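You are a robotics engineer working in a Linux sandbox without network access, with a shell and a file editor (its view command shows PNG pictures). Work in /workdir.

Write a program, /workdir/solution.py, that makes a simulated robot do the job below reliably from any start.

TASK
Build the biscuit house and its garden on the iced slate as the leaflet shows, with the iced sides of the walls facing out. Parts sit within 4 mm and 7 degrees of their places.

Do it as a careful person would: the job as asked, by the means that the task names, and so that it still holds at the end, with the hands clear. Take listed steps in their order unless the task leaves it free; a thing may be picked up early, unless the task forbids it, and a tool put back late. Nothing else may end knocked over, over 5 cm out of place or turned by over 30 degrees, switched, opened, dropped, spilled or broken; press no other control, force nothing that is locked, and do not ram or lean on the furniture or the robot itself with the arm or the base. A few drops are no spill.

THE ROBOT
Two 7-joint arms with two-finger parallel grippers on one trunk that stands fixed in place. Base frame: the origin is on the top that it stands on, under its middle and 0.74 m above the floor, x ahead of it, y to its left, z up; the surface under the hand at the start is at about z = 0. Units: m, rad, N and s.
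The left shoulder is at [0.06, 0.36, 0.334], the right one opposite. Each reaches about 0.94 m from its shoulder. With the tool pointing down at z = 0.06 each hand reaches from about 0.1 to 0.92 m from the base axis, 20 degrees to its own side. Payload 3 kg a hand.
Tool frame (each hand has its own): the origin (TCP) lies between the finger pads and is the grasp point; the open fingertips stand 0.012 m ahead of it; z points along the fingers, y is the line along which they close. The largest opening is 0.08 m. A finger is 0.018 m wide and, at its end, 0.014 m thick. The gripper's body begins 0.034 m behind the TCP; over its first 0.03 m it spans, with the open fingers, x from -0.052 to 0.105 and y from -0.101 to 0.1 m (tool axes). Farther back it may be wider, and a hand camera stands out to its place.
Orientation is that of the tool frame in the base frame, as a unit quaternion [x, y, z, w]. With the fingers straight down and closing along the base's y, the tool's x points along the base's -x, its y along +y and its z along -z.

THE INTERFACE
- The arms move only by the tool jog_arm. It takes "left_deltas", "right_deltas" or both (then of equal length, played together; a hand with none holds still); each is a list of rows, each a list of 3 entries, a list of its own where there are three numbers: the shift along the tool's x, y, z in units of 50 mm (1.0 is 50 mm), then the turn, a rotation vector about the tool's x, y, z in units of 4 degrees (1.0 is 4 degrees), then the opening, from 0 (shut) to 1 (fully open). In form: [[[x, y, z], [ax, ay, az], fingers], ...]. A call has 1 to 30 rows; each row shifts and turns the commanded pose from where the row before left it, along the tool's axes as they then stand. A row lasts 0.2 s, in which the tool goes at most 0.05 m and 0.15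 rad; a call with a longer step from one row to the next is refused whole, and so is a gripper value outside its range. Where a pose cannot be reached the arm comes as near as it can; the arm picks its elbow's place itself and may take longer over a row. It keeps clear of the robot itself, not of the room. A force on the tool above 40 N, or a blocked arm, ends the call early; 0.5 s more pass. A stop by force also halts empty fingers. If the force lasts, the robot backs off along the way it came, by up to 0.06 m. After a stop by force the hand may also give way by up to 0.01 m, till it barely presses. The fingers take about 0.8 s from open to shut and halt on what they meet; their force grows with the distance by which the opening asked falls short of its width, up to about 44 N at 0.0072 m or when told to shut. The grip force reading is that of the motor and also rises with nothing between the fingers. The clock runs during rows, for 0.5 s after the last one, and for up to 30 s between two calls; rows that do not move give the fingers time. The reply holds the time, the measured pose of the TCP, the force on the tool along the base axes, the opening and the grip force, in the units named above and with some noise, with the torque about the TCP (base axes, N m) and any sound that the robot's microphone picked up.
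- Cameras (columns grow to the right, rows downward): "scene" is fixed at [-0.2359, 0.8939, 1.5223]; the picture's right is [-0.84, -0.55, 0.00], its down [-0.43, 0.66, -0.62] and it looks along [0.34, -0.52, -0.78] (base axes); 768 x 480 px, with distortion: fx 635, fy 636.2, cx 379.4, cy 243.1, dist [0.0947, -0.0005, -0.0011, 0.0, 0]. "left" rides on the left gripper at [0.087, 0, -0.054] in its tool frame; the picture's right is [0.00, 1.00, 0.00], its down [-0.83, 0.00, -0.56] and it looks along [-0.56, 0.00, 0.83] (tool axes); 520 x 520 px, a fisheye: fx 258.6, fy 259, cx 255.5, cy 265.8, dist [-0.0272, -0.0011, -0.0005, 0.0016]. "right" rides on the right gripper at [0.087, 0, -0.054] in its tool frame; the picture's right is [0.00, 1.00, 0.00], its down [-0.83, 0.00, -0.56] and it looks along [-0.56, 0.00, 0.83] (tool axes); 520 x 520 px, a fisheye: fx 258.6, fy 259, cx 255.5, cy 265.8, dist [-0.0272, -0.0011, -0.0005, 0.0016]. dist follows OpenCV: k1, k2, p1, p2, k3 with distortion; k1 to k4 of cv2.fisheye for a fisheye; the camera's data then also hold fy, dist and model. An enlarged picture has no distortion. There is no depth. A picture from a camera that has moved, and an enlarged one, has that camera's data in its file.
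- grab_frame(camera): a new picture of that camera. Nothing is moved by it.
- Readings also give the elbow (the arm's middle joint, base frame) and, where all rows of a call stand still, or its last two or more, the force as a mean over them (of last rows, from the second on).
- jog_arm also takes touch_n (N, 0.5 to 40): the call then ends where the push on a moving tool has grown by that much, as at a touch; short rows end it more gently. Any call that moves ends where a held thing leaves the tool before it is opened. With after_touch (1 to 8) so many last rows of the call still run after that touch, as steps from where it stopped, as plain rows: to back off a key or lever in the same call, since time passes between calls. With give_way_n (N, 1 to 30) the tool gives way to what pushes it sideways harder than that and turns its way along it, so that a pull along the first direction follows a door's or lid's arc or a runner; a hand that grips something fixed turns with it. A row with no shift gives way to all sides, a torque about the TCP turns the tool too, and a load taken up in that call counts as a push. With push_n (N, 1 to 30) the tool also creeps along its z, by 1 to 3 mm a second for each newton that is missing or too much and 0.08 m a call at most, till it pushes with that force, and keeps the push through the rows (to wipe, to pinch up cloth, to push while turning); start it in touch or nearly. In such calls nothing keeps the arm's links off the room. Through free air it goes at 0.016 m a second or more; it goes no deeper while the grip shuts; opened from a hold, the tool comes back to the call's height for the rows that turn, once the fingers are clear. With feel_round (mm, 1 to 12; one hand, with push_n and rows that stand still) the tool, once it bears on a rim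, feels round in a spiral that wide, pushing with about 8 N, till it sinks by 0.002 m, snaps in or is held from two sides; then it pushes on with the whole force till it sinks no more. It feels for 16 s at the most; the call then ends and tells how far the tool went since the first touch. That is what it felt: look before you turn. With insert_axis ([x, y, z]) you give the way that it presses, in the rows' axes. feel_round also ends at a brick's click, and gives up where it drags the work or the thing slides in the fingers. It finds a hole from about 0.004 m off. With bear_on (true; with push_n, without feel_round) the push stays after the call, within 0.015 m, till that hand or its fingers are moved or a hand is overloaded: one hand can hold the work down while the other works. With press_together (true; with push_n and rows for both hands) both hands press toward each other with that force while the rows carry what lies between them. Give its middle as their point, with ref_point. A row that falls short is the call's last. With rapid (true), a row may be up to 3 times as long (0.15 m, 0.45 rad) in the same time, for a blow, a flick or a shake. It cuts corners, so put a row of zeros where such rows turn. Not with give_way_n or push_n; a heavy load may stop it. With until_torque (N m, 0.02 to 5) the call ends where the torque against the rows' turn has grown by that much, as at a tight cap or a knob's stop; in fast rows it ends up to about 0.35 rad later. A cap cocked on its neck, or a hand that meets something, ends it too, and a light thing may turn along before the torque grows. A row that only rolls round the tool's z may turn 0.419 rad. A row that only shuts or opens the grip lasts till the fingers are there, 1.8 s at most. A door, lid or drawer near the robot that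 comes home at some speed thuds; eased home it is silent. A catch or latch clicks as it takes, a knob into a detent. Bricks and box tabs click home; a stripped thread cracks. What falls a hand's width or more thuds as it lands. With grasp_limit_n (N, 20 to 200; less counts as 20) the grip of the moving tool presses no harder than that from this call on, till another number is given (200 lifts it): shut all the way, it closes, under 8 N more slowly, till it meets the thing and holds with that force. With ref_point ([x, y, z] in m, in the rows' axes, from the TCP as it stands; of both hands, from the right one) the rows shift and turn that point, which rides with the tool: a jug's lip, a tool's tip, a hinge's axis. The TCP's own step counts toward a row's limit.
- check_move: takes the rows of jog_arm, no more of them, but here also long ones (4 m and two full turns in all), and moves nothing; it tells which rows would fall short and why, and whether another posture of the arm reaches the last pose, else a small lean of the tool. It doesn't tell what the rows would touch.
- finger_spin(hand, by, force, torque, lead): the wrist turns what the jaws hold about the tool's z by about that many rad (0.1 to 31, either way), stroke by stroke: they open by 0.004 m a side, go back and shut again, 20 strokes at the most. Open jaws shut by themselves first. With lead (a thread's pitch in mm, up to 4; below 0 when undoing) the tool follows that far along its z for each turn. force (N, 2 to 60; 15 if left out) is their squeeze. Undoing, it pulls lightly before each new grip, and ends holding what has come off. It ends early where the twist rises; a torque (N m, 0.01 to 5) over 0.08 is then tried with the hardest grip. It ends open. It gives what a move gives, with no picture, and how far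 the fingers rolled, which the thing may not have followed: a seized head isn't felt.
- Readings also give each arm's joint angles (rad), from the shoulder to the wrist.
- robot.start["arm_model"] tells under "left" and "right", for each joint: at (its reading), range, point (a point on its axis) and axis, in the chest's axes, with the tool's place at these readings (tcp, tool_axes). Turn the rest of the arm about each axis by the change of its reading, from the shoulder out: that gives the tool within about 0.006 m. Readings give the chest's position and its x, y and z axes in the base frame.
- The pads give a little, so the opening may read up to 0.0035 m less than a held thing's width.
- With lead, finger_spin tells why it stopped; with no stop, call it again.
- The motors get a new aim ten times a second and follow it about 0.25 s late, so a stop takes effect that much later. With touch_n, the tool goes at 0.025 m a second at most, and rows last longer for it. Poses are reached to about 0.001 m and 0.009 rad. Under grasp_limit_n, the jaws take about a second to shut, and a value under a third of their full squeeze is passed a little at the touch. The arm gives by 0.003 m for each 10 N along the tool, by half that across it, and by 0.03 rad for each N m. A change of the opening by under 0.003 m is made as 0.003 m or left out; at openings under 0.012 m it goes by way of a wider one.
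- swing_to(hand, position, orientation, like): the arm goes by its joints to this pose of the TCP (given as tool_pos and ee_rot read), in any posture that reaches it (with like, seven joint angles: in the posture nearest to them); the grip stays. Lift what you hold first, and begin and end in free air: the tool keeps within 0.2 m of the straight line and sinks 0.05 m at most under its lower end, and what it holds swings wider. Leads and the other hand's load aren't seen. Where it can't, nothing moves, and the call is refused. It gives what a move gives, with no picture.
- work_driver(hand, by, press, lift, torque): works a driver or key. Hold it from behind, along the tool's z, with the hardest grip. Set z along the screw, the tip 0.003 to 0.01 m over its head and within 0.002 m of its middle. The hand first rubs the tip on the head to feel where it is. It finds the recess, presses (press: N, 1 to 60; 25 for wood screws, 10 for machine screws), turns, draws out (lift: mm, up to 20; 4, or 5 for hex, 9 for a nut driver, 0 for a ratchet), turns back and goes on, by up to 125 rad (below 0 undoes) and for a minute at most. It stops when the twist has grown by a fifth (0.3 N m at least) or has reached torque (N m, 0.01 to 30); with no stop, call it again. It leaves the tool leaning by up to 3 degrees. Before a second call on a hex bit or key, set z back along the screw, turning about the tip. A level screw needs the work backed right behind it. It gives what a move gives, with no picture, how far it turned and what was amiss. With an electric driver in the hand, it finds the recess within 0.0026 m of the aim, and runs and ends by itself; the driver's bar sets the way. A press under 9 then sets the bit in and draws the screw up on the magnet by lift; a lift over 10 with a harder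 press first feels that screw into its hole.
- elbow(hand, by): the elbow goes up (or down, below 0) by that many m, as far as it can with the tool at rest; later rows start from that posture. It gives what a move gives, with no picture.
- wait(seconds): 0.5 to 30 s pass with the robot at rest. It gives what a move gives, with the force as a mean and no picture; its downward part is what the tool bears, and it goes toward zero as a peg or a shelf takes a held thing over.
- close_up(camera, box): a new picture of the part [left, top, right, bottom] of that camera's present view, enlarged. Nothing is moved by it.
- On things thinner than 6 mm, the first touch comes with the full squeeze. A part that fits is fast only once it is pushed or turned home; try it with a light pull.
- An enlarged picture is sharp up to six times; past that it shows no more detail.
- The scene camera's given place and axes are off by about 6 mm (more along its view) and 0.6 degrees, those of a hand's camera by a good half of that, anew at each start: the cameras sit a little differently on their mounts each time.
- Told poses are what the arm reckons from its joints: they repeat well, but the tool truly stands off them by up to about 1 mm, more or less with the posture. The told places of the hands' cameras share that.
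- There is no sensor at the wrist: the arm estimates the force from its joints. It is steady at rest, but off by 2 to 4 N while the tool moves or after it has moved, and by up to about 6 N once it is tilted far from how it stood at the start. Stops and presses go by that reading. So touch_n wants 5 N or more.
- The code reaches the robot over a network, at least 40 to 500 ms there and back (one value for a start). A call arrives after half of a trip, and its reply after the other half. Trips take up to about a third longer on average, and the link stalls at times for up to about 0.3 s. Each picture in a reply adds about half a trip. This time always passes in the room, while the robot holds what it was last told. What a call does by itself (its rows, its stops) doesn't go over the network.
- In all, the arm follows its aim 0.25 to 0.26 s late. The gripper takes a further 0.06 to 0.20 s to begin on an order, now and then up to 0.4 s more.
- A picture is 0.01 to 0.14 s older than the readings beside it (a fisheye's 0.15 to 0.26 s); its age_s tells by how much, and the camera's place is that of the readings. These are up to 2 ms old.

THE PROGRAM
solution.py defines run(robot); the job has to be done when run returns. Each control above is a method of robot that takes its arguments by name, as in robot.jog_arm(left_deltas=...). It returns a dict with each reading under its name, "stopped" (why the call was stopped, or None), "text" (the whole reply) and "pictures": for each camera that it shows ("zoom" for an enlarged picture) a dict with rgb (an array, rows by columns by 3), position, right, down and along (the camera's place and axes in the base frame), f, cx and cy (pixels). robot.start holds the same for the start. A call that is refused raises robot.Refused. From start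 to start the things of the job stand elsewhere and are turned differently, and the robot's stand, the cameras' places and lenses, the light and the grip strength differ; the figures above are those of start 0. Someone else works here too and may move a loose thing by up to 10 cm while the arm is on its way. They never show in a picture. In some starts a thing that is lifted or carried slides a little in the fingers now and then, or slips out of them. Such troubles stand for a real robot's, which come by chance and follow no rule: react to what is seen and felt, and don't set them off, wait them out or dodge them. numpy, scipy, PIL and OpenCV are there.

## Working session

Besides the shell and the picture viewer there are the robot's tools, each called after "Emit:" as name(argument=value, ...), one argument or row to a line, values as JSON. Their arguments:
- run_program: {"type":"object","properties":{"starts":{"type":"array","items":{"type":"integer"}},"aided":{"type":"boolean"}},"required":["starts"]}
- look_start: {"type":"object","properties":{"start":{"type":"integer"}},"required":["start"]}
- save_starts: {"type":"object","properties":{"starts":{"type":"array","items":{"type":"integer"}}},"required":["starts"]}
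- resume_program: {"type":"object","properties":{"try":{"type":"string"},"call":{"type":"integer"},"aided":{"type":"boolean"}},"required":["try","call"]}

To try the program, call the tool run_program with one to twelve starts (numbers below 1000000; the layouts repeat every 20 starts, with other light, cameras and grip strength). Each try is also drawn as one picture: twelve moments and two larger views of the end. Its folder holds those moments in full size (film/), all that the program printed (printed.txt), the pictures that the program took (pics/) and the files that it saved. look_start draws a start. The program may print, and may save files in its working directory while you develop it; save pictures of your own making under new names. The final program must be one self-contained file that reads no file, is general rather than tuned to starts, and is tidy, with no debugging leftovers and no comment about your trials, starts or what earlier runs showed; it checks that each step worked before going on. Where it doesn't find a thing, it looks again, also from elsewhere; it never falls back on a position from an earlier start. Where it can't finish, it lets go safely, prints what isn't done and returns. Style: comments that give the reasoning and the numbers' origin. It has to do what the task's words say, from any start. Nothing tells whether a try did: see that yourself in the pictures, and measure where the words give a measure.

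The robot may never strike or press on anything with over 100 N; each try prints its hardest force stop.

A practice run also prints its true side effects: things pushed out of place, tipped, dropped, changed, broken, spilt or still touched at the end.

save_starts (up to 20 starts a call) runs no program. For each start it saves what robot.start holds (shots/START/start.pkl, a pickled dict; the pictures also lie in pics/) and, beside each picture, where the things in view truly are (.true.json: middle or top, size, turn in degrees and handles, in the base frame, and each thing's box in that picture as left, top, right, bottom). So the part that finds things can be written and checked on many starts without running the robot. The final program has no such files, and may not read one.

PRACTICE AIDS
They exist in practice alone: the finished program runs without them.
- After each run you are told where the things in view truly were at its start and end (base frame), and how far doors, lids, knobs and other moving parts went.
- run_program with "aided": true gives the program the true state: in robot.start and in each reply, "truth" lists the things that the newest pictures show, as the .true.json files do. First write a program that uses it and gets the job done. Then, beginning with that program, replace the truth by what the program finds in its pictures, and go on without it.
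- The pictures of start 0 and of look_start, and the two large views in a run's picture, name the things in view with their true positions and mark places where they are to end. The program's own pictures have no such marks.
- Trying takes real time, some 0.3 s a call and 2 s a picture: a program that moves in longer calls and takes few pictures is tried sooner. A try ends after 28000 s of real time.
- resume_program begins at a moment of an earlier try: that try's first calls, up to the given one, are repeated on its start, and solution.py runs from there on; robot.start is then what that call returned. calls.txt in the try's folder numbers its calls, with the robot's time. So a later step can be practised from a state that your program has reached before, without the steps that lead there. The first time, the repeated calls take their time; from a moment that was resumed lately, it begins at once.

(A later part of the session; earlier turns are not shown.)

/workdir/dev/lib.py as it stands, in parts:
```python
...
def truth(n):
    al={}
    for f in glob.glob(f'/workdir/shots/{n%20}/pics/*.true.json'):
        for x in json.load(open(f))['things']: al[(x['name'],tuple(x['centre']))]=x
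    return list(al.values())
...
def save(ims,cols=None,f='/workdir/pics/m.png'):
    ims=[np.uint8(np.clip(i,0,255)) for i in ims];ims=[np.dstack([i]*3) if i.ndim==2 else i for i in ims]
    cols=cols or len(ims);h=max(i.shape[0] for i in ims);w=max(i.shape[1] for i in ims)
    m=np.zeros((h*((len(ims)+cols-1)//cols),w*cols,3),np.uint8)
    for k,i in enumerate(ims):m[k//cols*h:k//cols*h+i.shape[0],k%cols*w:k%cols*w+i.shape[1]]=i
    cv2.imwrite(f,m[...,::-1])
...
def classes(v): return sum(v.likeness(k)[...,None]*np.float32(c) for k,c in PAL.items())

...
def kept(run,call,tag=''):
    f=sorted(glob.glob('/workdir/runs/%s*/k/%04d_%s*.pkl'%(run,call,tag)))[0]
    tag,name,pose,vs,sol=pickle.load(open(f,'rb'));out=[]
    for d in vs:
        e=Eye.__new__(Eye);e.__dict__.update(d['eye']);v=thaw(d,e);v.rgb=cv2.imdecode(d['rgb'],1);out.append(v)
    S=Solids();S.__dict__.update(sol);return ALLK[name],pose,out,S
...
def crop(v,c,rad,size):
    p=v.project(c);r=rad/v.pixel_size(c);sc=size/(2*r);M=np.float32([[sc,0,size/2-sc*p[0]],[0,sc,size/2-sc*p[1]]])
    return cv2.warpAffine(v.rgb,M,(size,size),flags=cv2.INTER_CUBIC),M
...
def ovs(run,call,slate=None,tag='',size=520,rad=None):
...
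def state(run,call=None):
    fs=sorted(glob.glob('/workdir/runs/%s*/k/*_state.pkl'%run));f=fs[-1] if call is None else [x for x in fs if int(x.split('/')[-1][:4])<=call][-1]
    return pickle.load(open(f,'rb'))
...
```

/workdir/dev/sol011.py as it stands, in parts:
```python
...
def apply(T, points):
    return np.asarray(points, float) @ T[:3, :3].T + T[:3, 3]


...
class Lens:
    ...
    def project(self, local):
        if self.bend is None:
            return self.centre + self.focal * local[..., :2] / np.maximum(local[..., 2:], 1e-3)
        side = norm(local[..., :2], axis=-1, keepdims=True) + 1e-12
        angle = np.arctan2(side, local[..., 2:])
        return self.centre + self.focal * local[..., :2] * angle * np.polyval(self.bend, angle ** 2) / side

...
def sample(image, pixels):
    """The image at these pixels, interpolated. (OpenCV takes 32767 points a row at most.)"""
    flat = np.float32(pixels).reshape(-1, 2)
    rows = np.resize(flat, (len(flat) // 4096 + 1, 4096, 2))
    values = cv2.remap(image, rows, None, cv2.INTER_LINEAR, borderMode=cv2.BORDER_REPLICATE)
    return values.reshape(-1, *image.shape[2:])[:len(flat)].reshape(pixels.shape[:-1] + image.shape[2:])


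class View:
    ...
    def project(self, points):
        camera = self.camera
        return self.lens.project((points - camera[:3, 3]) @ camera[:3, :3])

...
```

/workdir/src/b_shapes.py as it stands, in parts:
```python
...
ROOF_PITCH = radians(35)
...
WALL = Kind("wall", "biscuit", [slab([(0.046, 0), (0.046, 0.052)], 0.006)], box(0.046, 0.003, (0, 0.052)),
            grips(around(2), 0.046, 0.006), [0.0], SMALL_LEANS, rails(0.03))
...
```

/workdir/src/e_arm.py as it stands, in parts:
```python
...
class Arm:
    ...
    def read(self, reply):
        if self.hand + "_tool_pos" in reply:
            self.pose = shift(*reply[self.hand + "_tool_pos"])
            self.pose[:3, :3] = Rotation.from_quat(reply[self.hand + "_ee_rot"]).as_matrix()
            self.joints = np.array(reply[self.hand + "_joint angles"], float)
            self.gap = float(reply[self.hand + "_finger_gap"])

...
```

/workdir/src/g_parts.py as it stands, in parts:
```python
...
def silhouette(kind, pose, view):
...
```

```bash
cd /workdir; awk '$1>=674 && $1<=690' runs/014_start6/trace.txt | cut -c1-135 | sed 's/  */ /g'; cat > dev/t31.py <<'E'
exec(open('/workdir/dev/lib.py').read())
R='014_start18';s=state(R,123)['slate']
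save(ovs(R,109,s,'gauge',600,.12)+ovs(R,91,None,'confirm',600)+ovs('014_start2',120,None,'confirm',600),2)
E
python dev/t31.py; grep ' fit ' runs/014_start18/log.txt | grep True | cut -c1-70 | head -20; grep icing runs/014_start18/log.txt
```

```text
674 1538.1 2748 close_up right [374.5 -404.2 288.3 115.5 -138.0 -0.0] [-0.082 -0.698 -0.059 2.827 -0.045 1.012 -1.499] None 0.08 None
675 1570.9 2820 swing_to left [496.6 96.0 306.5 116.8 125.9 7.1] [ 0.497 -0.154 0.058 2.36 -0.063 0.78 -0.901] [ 0.5174 -0.155 0
676 1573.0 2822 swing_to left [279.4 -292.1 239.4 116.7 116.0 -20.7] [ 0.956 0.396 0.295 1.908 0.019 0.524 -0.379] [ 0.9827 0.392
677 1575.0 2824 jog_arm left [280.9 -291.1 86.5 116.9 116.4 -20.6] [ 0.997 0.684 0.243 1.899 -0.052 0.255 -0.365] None 0.0503 [1.2,
678 1575.0 2825 close_up left [280.9 -291.1 86.5 116.9 116.4 -20.6] [ 0.997 0.684 0.243 1.899 -0.052 0.255 -0.365] None 0.0503 None
679 1577.0 2828 jog_arm left [278.8 -291.8 52.1 116.6 115.9 -20.2] [ 1.023 0.759 0.216 1.878 -0.07 0.194 -0.354] None 0.0503 [2.2,
680 1578.0 2828 jog_arm left [278.7 -292.7 52.3 116.2 116.5 -20.7] [ 1.018 0.761 0.223 1.873 -0.065 0.197 -0.351] None 0.0503 [2.1,
681 1579.0 2830 jog_arm left [280.1 -292.3 51.4 116.6 116.1 -20.7] [ 1.009 0.764 0.229 1.871 -0.066 0.197 -0.363] None 0.0503 [1.8,
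682 1580.0 2831 jog_arm left [279.0 -292.3 52.4 116.8 116.1 -20.7] [ 1.012 0.763 0.229 1.873 -0.066 0.199 -0.36 ] None 0.0503 [1.5,
683 1582.2 2833 jog_arm left [279.2 -292.1 26.9 116.4 116.8 -20.1] [ 1.033 0.819 0.204 1.845 -0.075 0.173 -0.347] None 0.0503 [0.4,
684 1584.4 2838 jog_arm left [279.0 -292.3 27.2 116.4 116.8 -20.1] [ 1.033 0.819 0.204 1.845 -0.075 0.173 -0.347] None 0.0398 [0.8,
685 1586.2 2841 jog_arm left [278.6 -292.4 47.3 116.4 116.8 -20.1] [ 1.026 0.77 0.213 1.866 -0.072 0.201 -0.344] None 0.0398 [-0.3
686 1588.5 2844 jog_arm left [278.3 -292.1 239.0 116.6 116.6 -19.9] [ 0.967 0.398 0.286 1.902 0.009 0.534 -0.361] None 0.0398 [0.6
687 1593.1 2854 swing_to left [361.5 -27.7 239.8 -165.6 46.6 29.3] [ 0.752 0.131 0.122 2.11 0.098 1.237 -2.861] [ 0.7969 0.1292 
  56 fit wall 0.66 [0.46   0.2733 0.0104] True
  56 fit door gable 0.66 [0.4602 0.4024 0.0098] True
  56 fit wafer roll 0.62 [0.2591 0.3956 0.0171] True
  56 fit door gable 0.62 [0.3948 0.402  0.0096] True
  56 fit large star 0.59 [ 0.2803 -0.1599  0.0092] True
  56 fit wall 0.56 [0.3954 0.2732 0.0098] True
  56 fit chocolate stick 0.55 [ 0.4601 -0.3445  0.0098] True
  56 fit small star 0.55 [ 0.2801 -0.2314  0.0092] True
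  56 fit medium star 0.53 [ 0.2689 -0.4284 -0.001 ] True
  56 fit fence 0.51 [0.3251 0.4384 0.0097] True
  56 fit fence 0.46 [0.3252 0.3585 0.0097] True
  56 fit tiny star 0.45 [ 0.2607 -0.3528  0.0094] True
  56 fit roof 0.43 [ 0.4204 -0.2596  0.0183] True
  56 fit snowman 0.39 [0.3127 0.2503 0.0104] True
  56 fit meringue tip 0.39 [ 0.3125 -0.2939  0.0112] True
  88 fit roof 0.57 [ 0.4202 -0.1645  0.0184] True
  88 icing wall [[0.0, 0.0], [0.26, 0.0]]
  88 icing door gable [[0.0, 0.0], [0.11, 0.0]]
  88 icing door gable [[0.0, 0.0], [0.04, 0.11]]
  88 icing wall [[0.0, 0.0], [0.36, 0.0]]
```

View /workdir/pics/m.png

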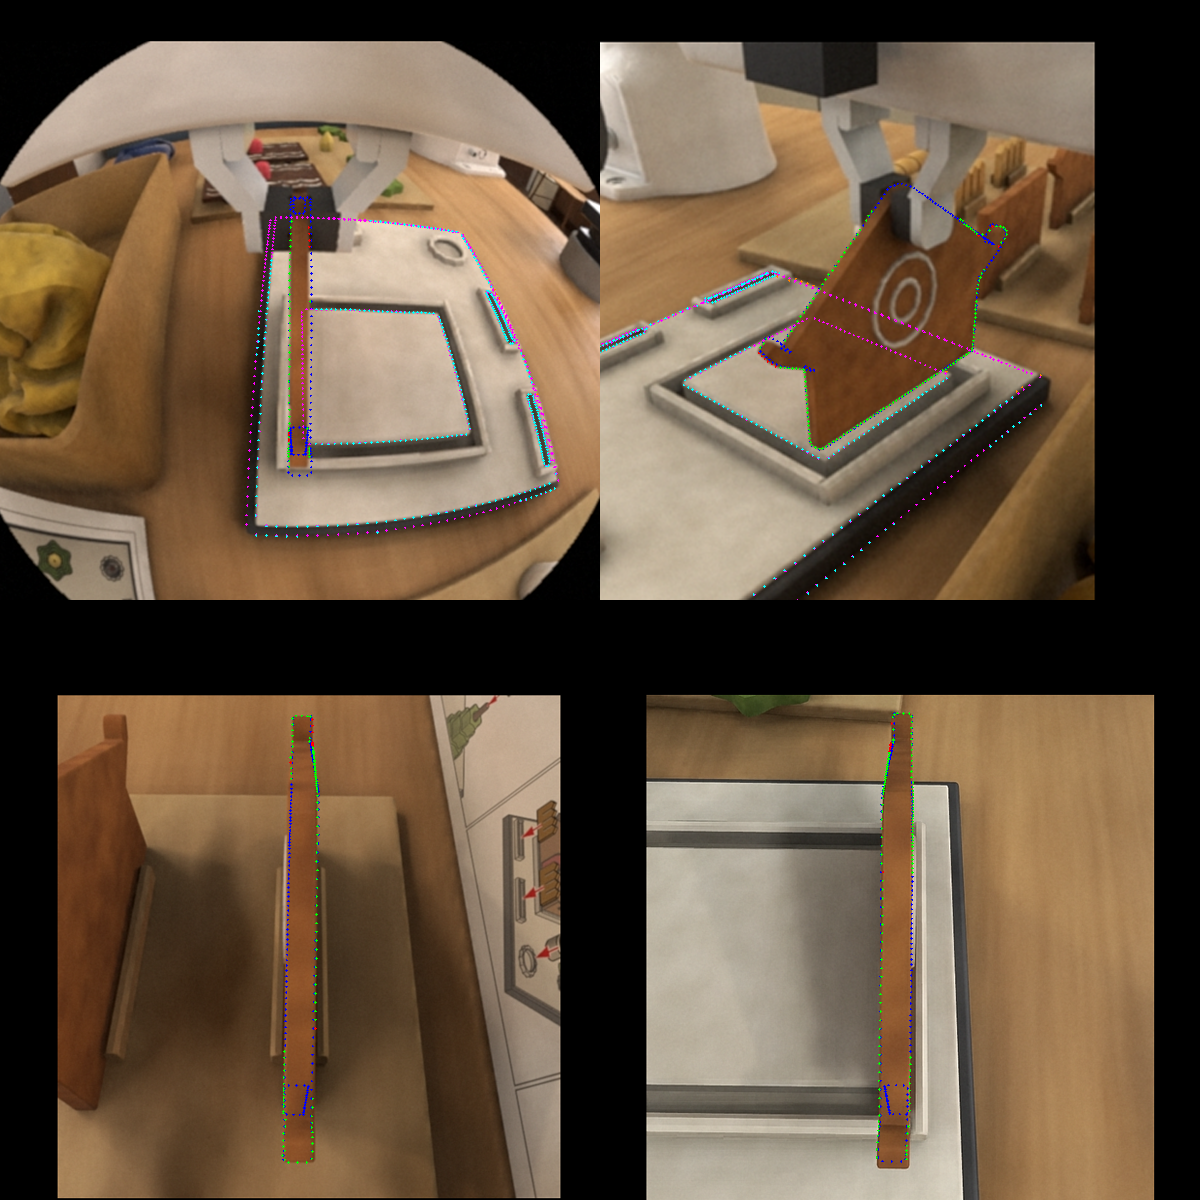

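```bash
cd /workdir; cat > dev/t34.py <<'E'
exec(open('/workdir/dev/lib.py').read())
import collections
D=collections.defaultdict(collections.Counter)
for n in range(20):
    for x in truth(n): D[x['name']][tuple(x['size'])]+=1
for k,v in D.items(): print(k,dict(v))
print(truth(18)[0])
# thickness from own views
def widths(R,c,tag):
    k,T,vs,S=kept(R,c,tag);v=vs[0];g=np.float32(v.rgb);out=[]
    cam=apply(inv(T),v.position);s=np.sign(cam[0]);print(R,c,cam.round(3),end=' ')
    for x in (.02,.03,.04):
        z=0.089-x*math.tan(ROOF_PITCH)+.0005 if k is not WALL else .052
        ys=np.arange(-.006,.006,.0001);p=sample(g,v.project(apply(T,np.c_[0*ys+s*x,ys,0*ys+z])));d=norm(np.gradient(p,axis=0),axis=1)
        out.append((round(1000*ys[:50][d[:50].argmax()],1),round(1000*ys[70:][d[70:].argmax()],1)))
    print([(float(a),float(b)) for a,b in out])
for R in('014_start18','014_start2','014_start16','011_start3'):
    for f in sorted(glob.glob('/workdir/runs/%s/k/*gauge*gable*'%R))[:2]+sorted(glob.glob('/workdir/runs/%s/k/*gauge*wall*'%R))[:1]: widths(R,int(f.split('/')[-1][:4]),'gauge')
E
python dev/t34.py; grep -h ' grip ' runs/014*/log.txt | cut -c1-30 | tr '\n' ';'
```

```text
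iced slate {(0.26, 0.2, 0.028): 20}
door gable {(0.14, 0.007, 0.088): 20}
biscuit wall {(0.092, 0.007, 0.052): 40}
biscuit roof {(0.07, 0.132, 0.026): 40}
biscuit fence {(0.05, 0.006, 0.032): 40}
round window gable {(0.14, 0.007, 0.088): 20}
wafer roll {(0.014, 0.12, 0.014): 20}
sugar snowman {(0.027, 0.027, 0.048): 15}
chocolate stick {(0.008, 0.008, 0.072): 20}
large star biscuit {(0.05, 0.05, 0.011): 20}
medium star biscuit {(0.042, 0.042, 0.011): 20}
small star biscuit {(0.033, 0.033, 0.011): 20}
tiny star biscuit {(0.025, 0.025, 0.011): 19}
meringue tip {(0.02, 0.02, 0.033): 6}
{'name': 'iced slate', 'centre': [0.344, 0.052, 0.014], 'size': [0.26, 0.2, 0.028], 'yaw': -100.0, 'tilt': 0, 'foot_top_z': [0.0, 0.028], 'box': [6, -18, 236, 169]}
014_start18 105 [ 0.086 -0.001  0.135] [(-3.6, 2.2), (-5.5, 1.9), (-5.8, 1.9)]
014_start18 109 [ 0.086 -0.001  0.135] [(-3.0, 2.1), (-2.9, 2.1), (-3.1, 2.2)]
014_start2 73 [-0.089 -0.004  0.138] [(-3.4, 3.0), (-3.4, 3.3), (-3.1, 3.5)]
014_start2 134 [-0.088 -0.003  0.137] [(-3.3, 3.0), (-3.0, 2.9), (-3.0, 3.6)]
014_start2 213 [-0.089 -0.003  0.105] [(-3.4, 2.9), (-4.4, 3.0), (-4.0, 3.0)]
014_start16 74 [-0.098 -0.001  0.091] [(-2.9, 2.5), (-3.6, 3.0), (-3.4, 2.9)]
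014_start16 78 [-0.098 -0.001  0.091] [(-2.8, 2.7), (-3.5, 3.1), (-3.1, 3.0)]
011_start3 75 [ 0.084 -0.002  0.131] [(-3.5, 2.8), (-5.2, 2.1), (-5.7, 2.2)]
011_start3 79 [ 0.083 -0.     0.131] [(-3.8, 2.1), (-3.6, 2.1), (-3.6, 2.2)]
011_start3 236 [ 0.085 -0.003  0.104] [(-2.8, 3.9), (-3.4, 3.3), (-3.2, 3.5)]
  62  grip 0.008 0.008 [-0.9 0; 197  grip 0.0478 0.049305 [0.; 515  grip 0.0316 0.032005 [-0;  67  grip 0.0057 0.006 [-0.1 ;  98  grip 0.0049 0.006 [0.7 -;  66  grip 0.0065 0.006 [-0.4 ; 127  grip 0.0062 0.006 [-0.4 ; 165  grip 0.0065 0.006 [0.5 0; 203  grip 0.0062 0.006 [-0.1 ; 240  grip 0.0056 0.006 [-0.1 ;  71  grip 0.0079 0.008 [0.7 0; 109  grip 0.0462 0.049305 [-0; 491  grip 0.0187 0.02 [-0.3 -; 530  grip 0.0078 0.008 [-0.4 ; 565  grip 0.048 0.049305 [0.2; 684  grip 0.0398 0.040655 [0.;
```

```bash
cd /workdir; cat > dev/t31.py <<'E'
exec(open('/workdir/dev/lib.py').read())
R='011_start3'
save(ovs(R,319,None,'gauge',600)+ovs(R,332,None,'rem',600),2)
E
python dev/t31.py
```

```text
(no output)
```

View /workdir/pics/m.png

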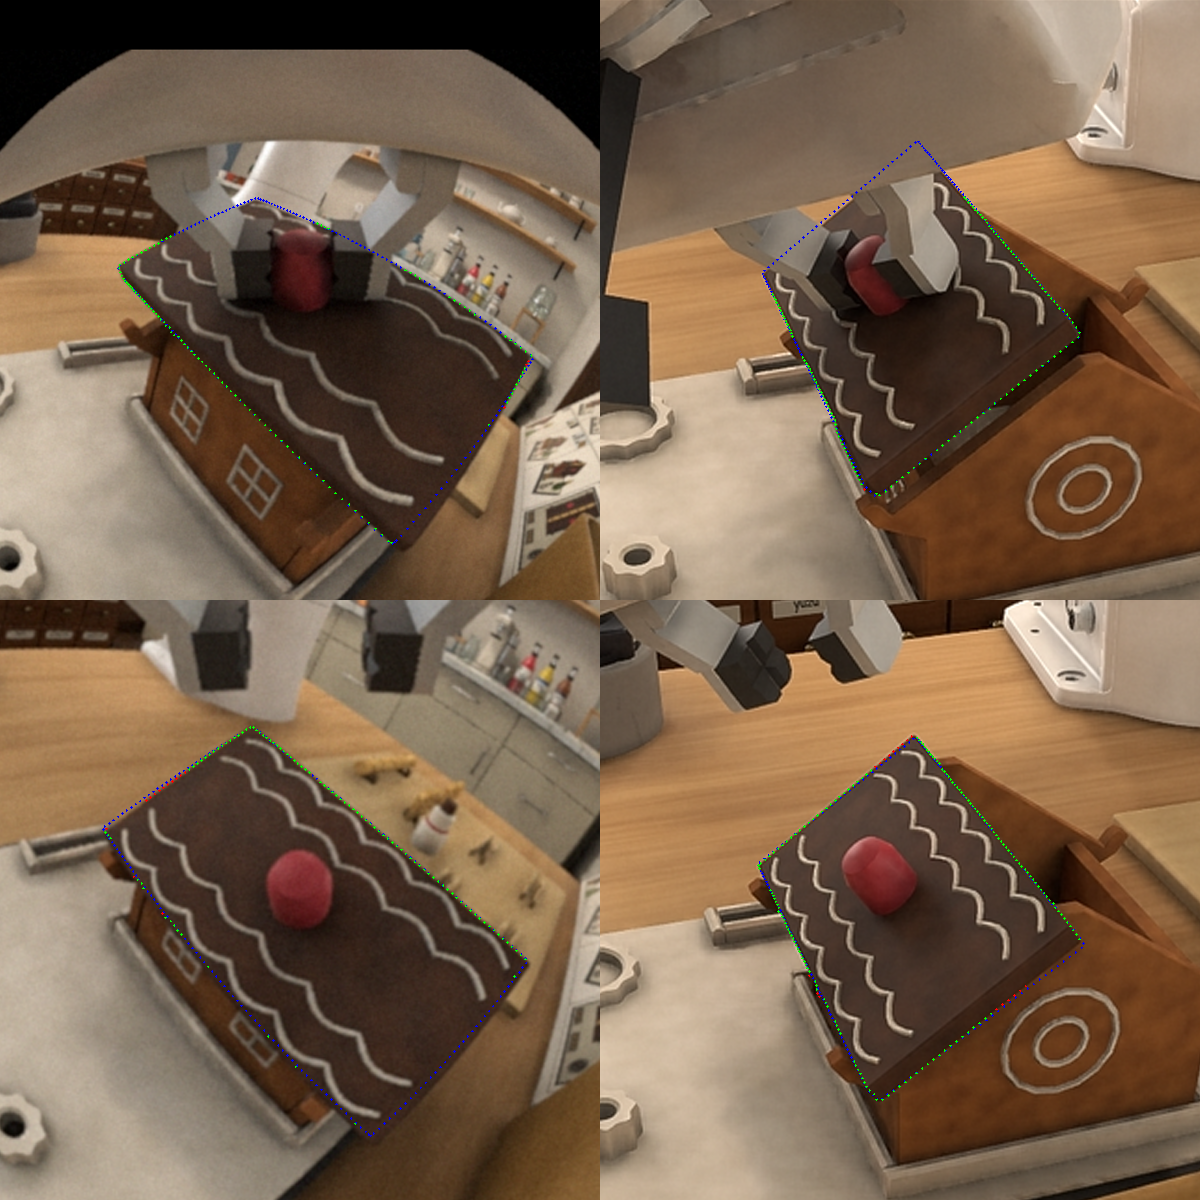

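```bash
cd /workdir; cat > dev/t31.py <<'E'
exec(open('/workdir/dev/lib.py').read())
ims=[];im2=[]
for R,c,t in(('011_start3',319,'gauge'),('011_start3',332,'rem'),('014_start6',520,'rem')):
    k,T,vs,S=kept(R,c,t)
    for v in vs:
        a,M=crop(v,apply(T,k.middle),k.radius*1.3,260);ims.append(a[::-1,::-1]);im2.append(cv2.warpAffine(classes(v),M,(260,260))[::-1,::-1])
        m=cv2.erode(silhouette(k,T,v),np.ones((7,7)))>0;l=np.log((np.float32(v.rgb[m])+2)/v.eye.white);x=np.c_[l[:,0]-l[:,1],l[:,1]-l[:,2],l[:,1]]
        print(k.name,np.percentile(x,[15,40,60],0).round(2).tolist(),v.eye.white)
save(ims+im2,6)
E
python dev/t31.py
```

```text
roof [[0.06, 0.0, -1.82], [0.23, 0.08, -1.46], [0.29, 0.13, -1.36]] [172.4914 160.     142.2695]
roof [[0.01, -0.04, -1.88], [0.13, 0.04, -1.52], [0.26, 0.11, -1.32]] [203.7237 182.7383 156.6419]
roof [[0.17, 0.01, -1.46], [0.26, 0.09, -1.31], [0.29, 0.13, -1.23]] [172.4914 160.     142.2695]
roof [[0.13, -0.02, -1.47], [0.17, 0.03, -1.24], [0.2, 0.05, -1.17]] [203.7237 182.7383 156.6419]
snowman [[0.01, 0.01, -1.17], [0.03, 0.03, -0.39], [0.05, 0.04, -0.19]] [195.4519 177.2939 151.2718]
snowman [[0.01, 0.02, -0.93], [0.03, 0.04, -0.43], [0.05, 0.05, -0.29]] [191.0268 172.8984 150.8184]
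```

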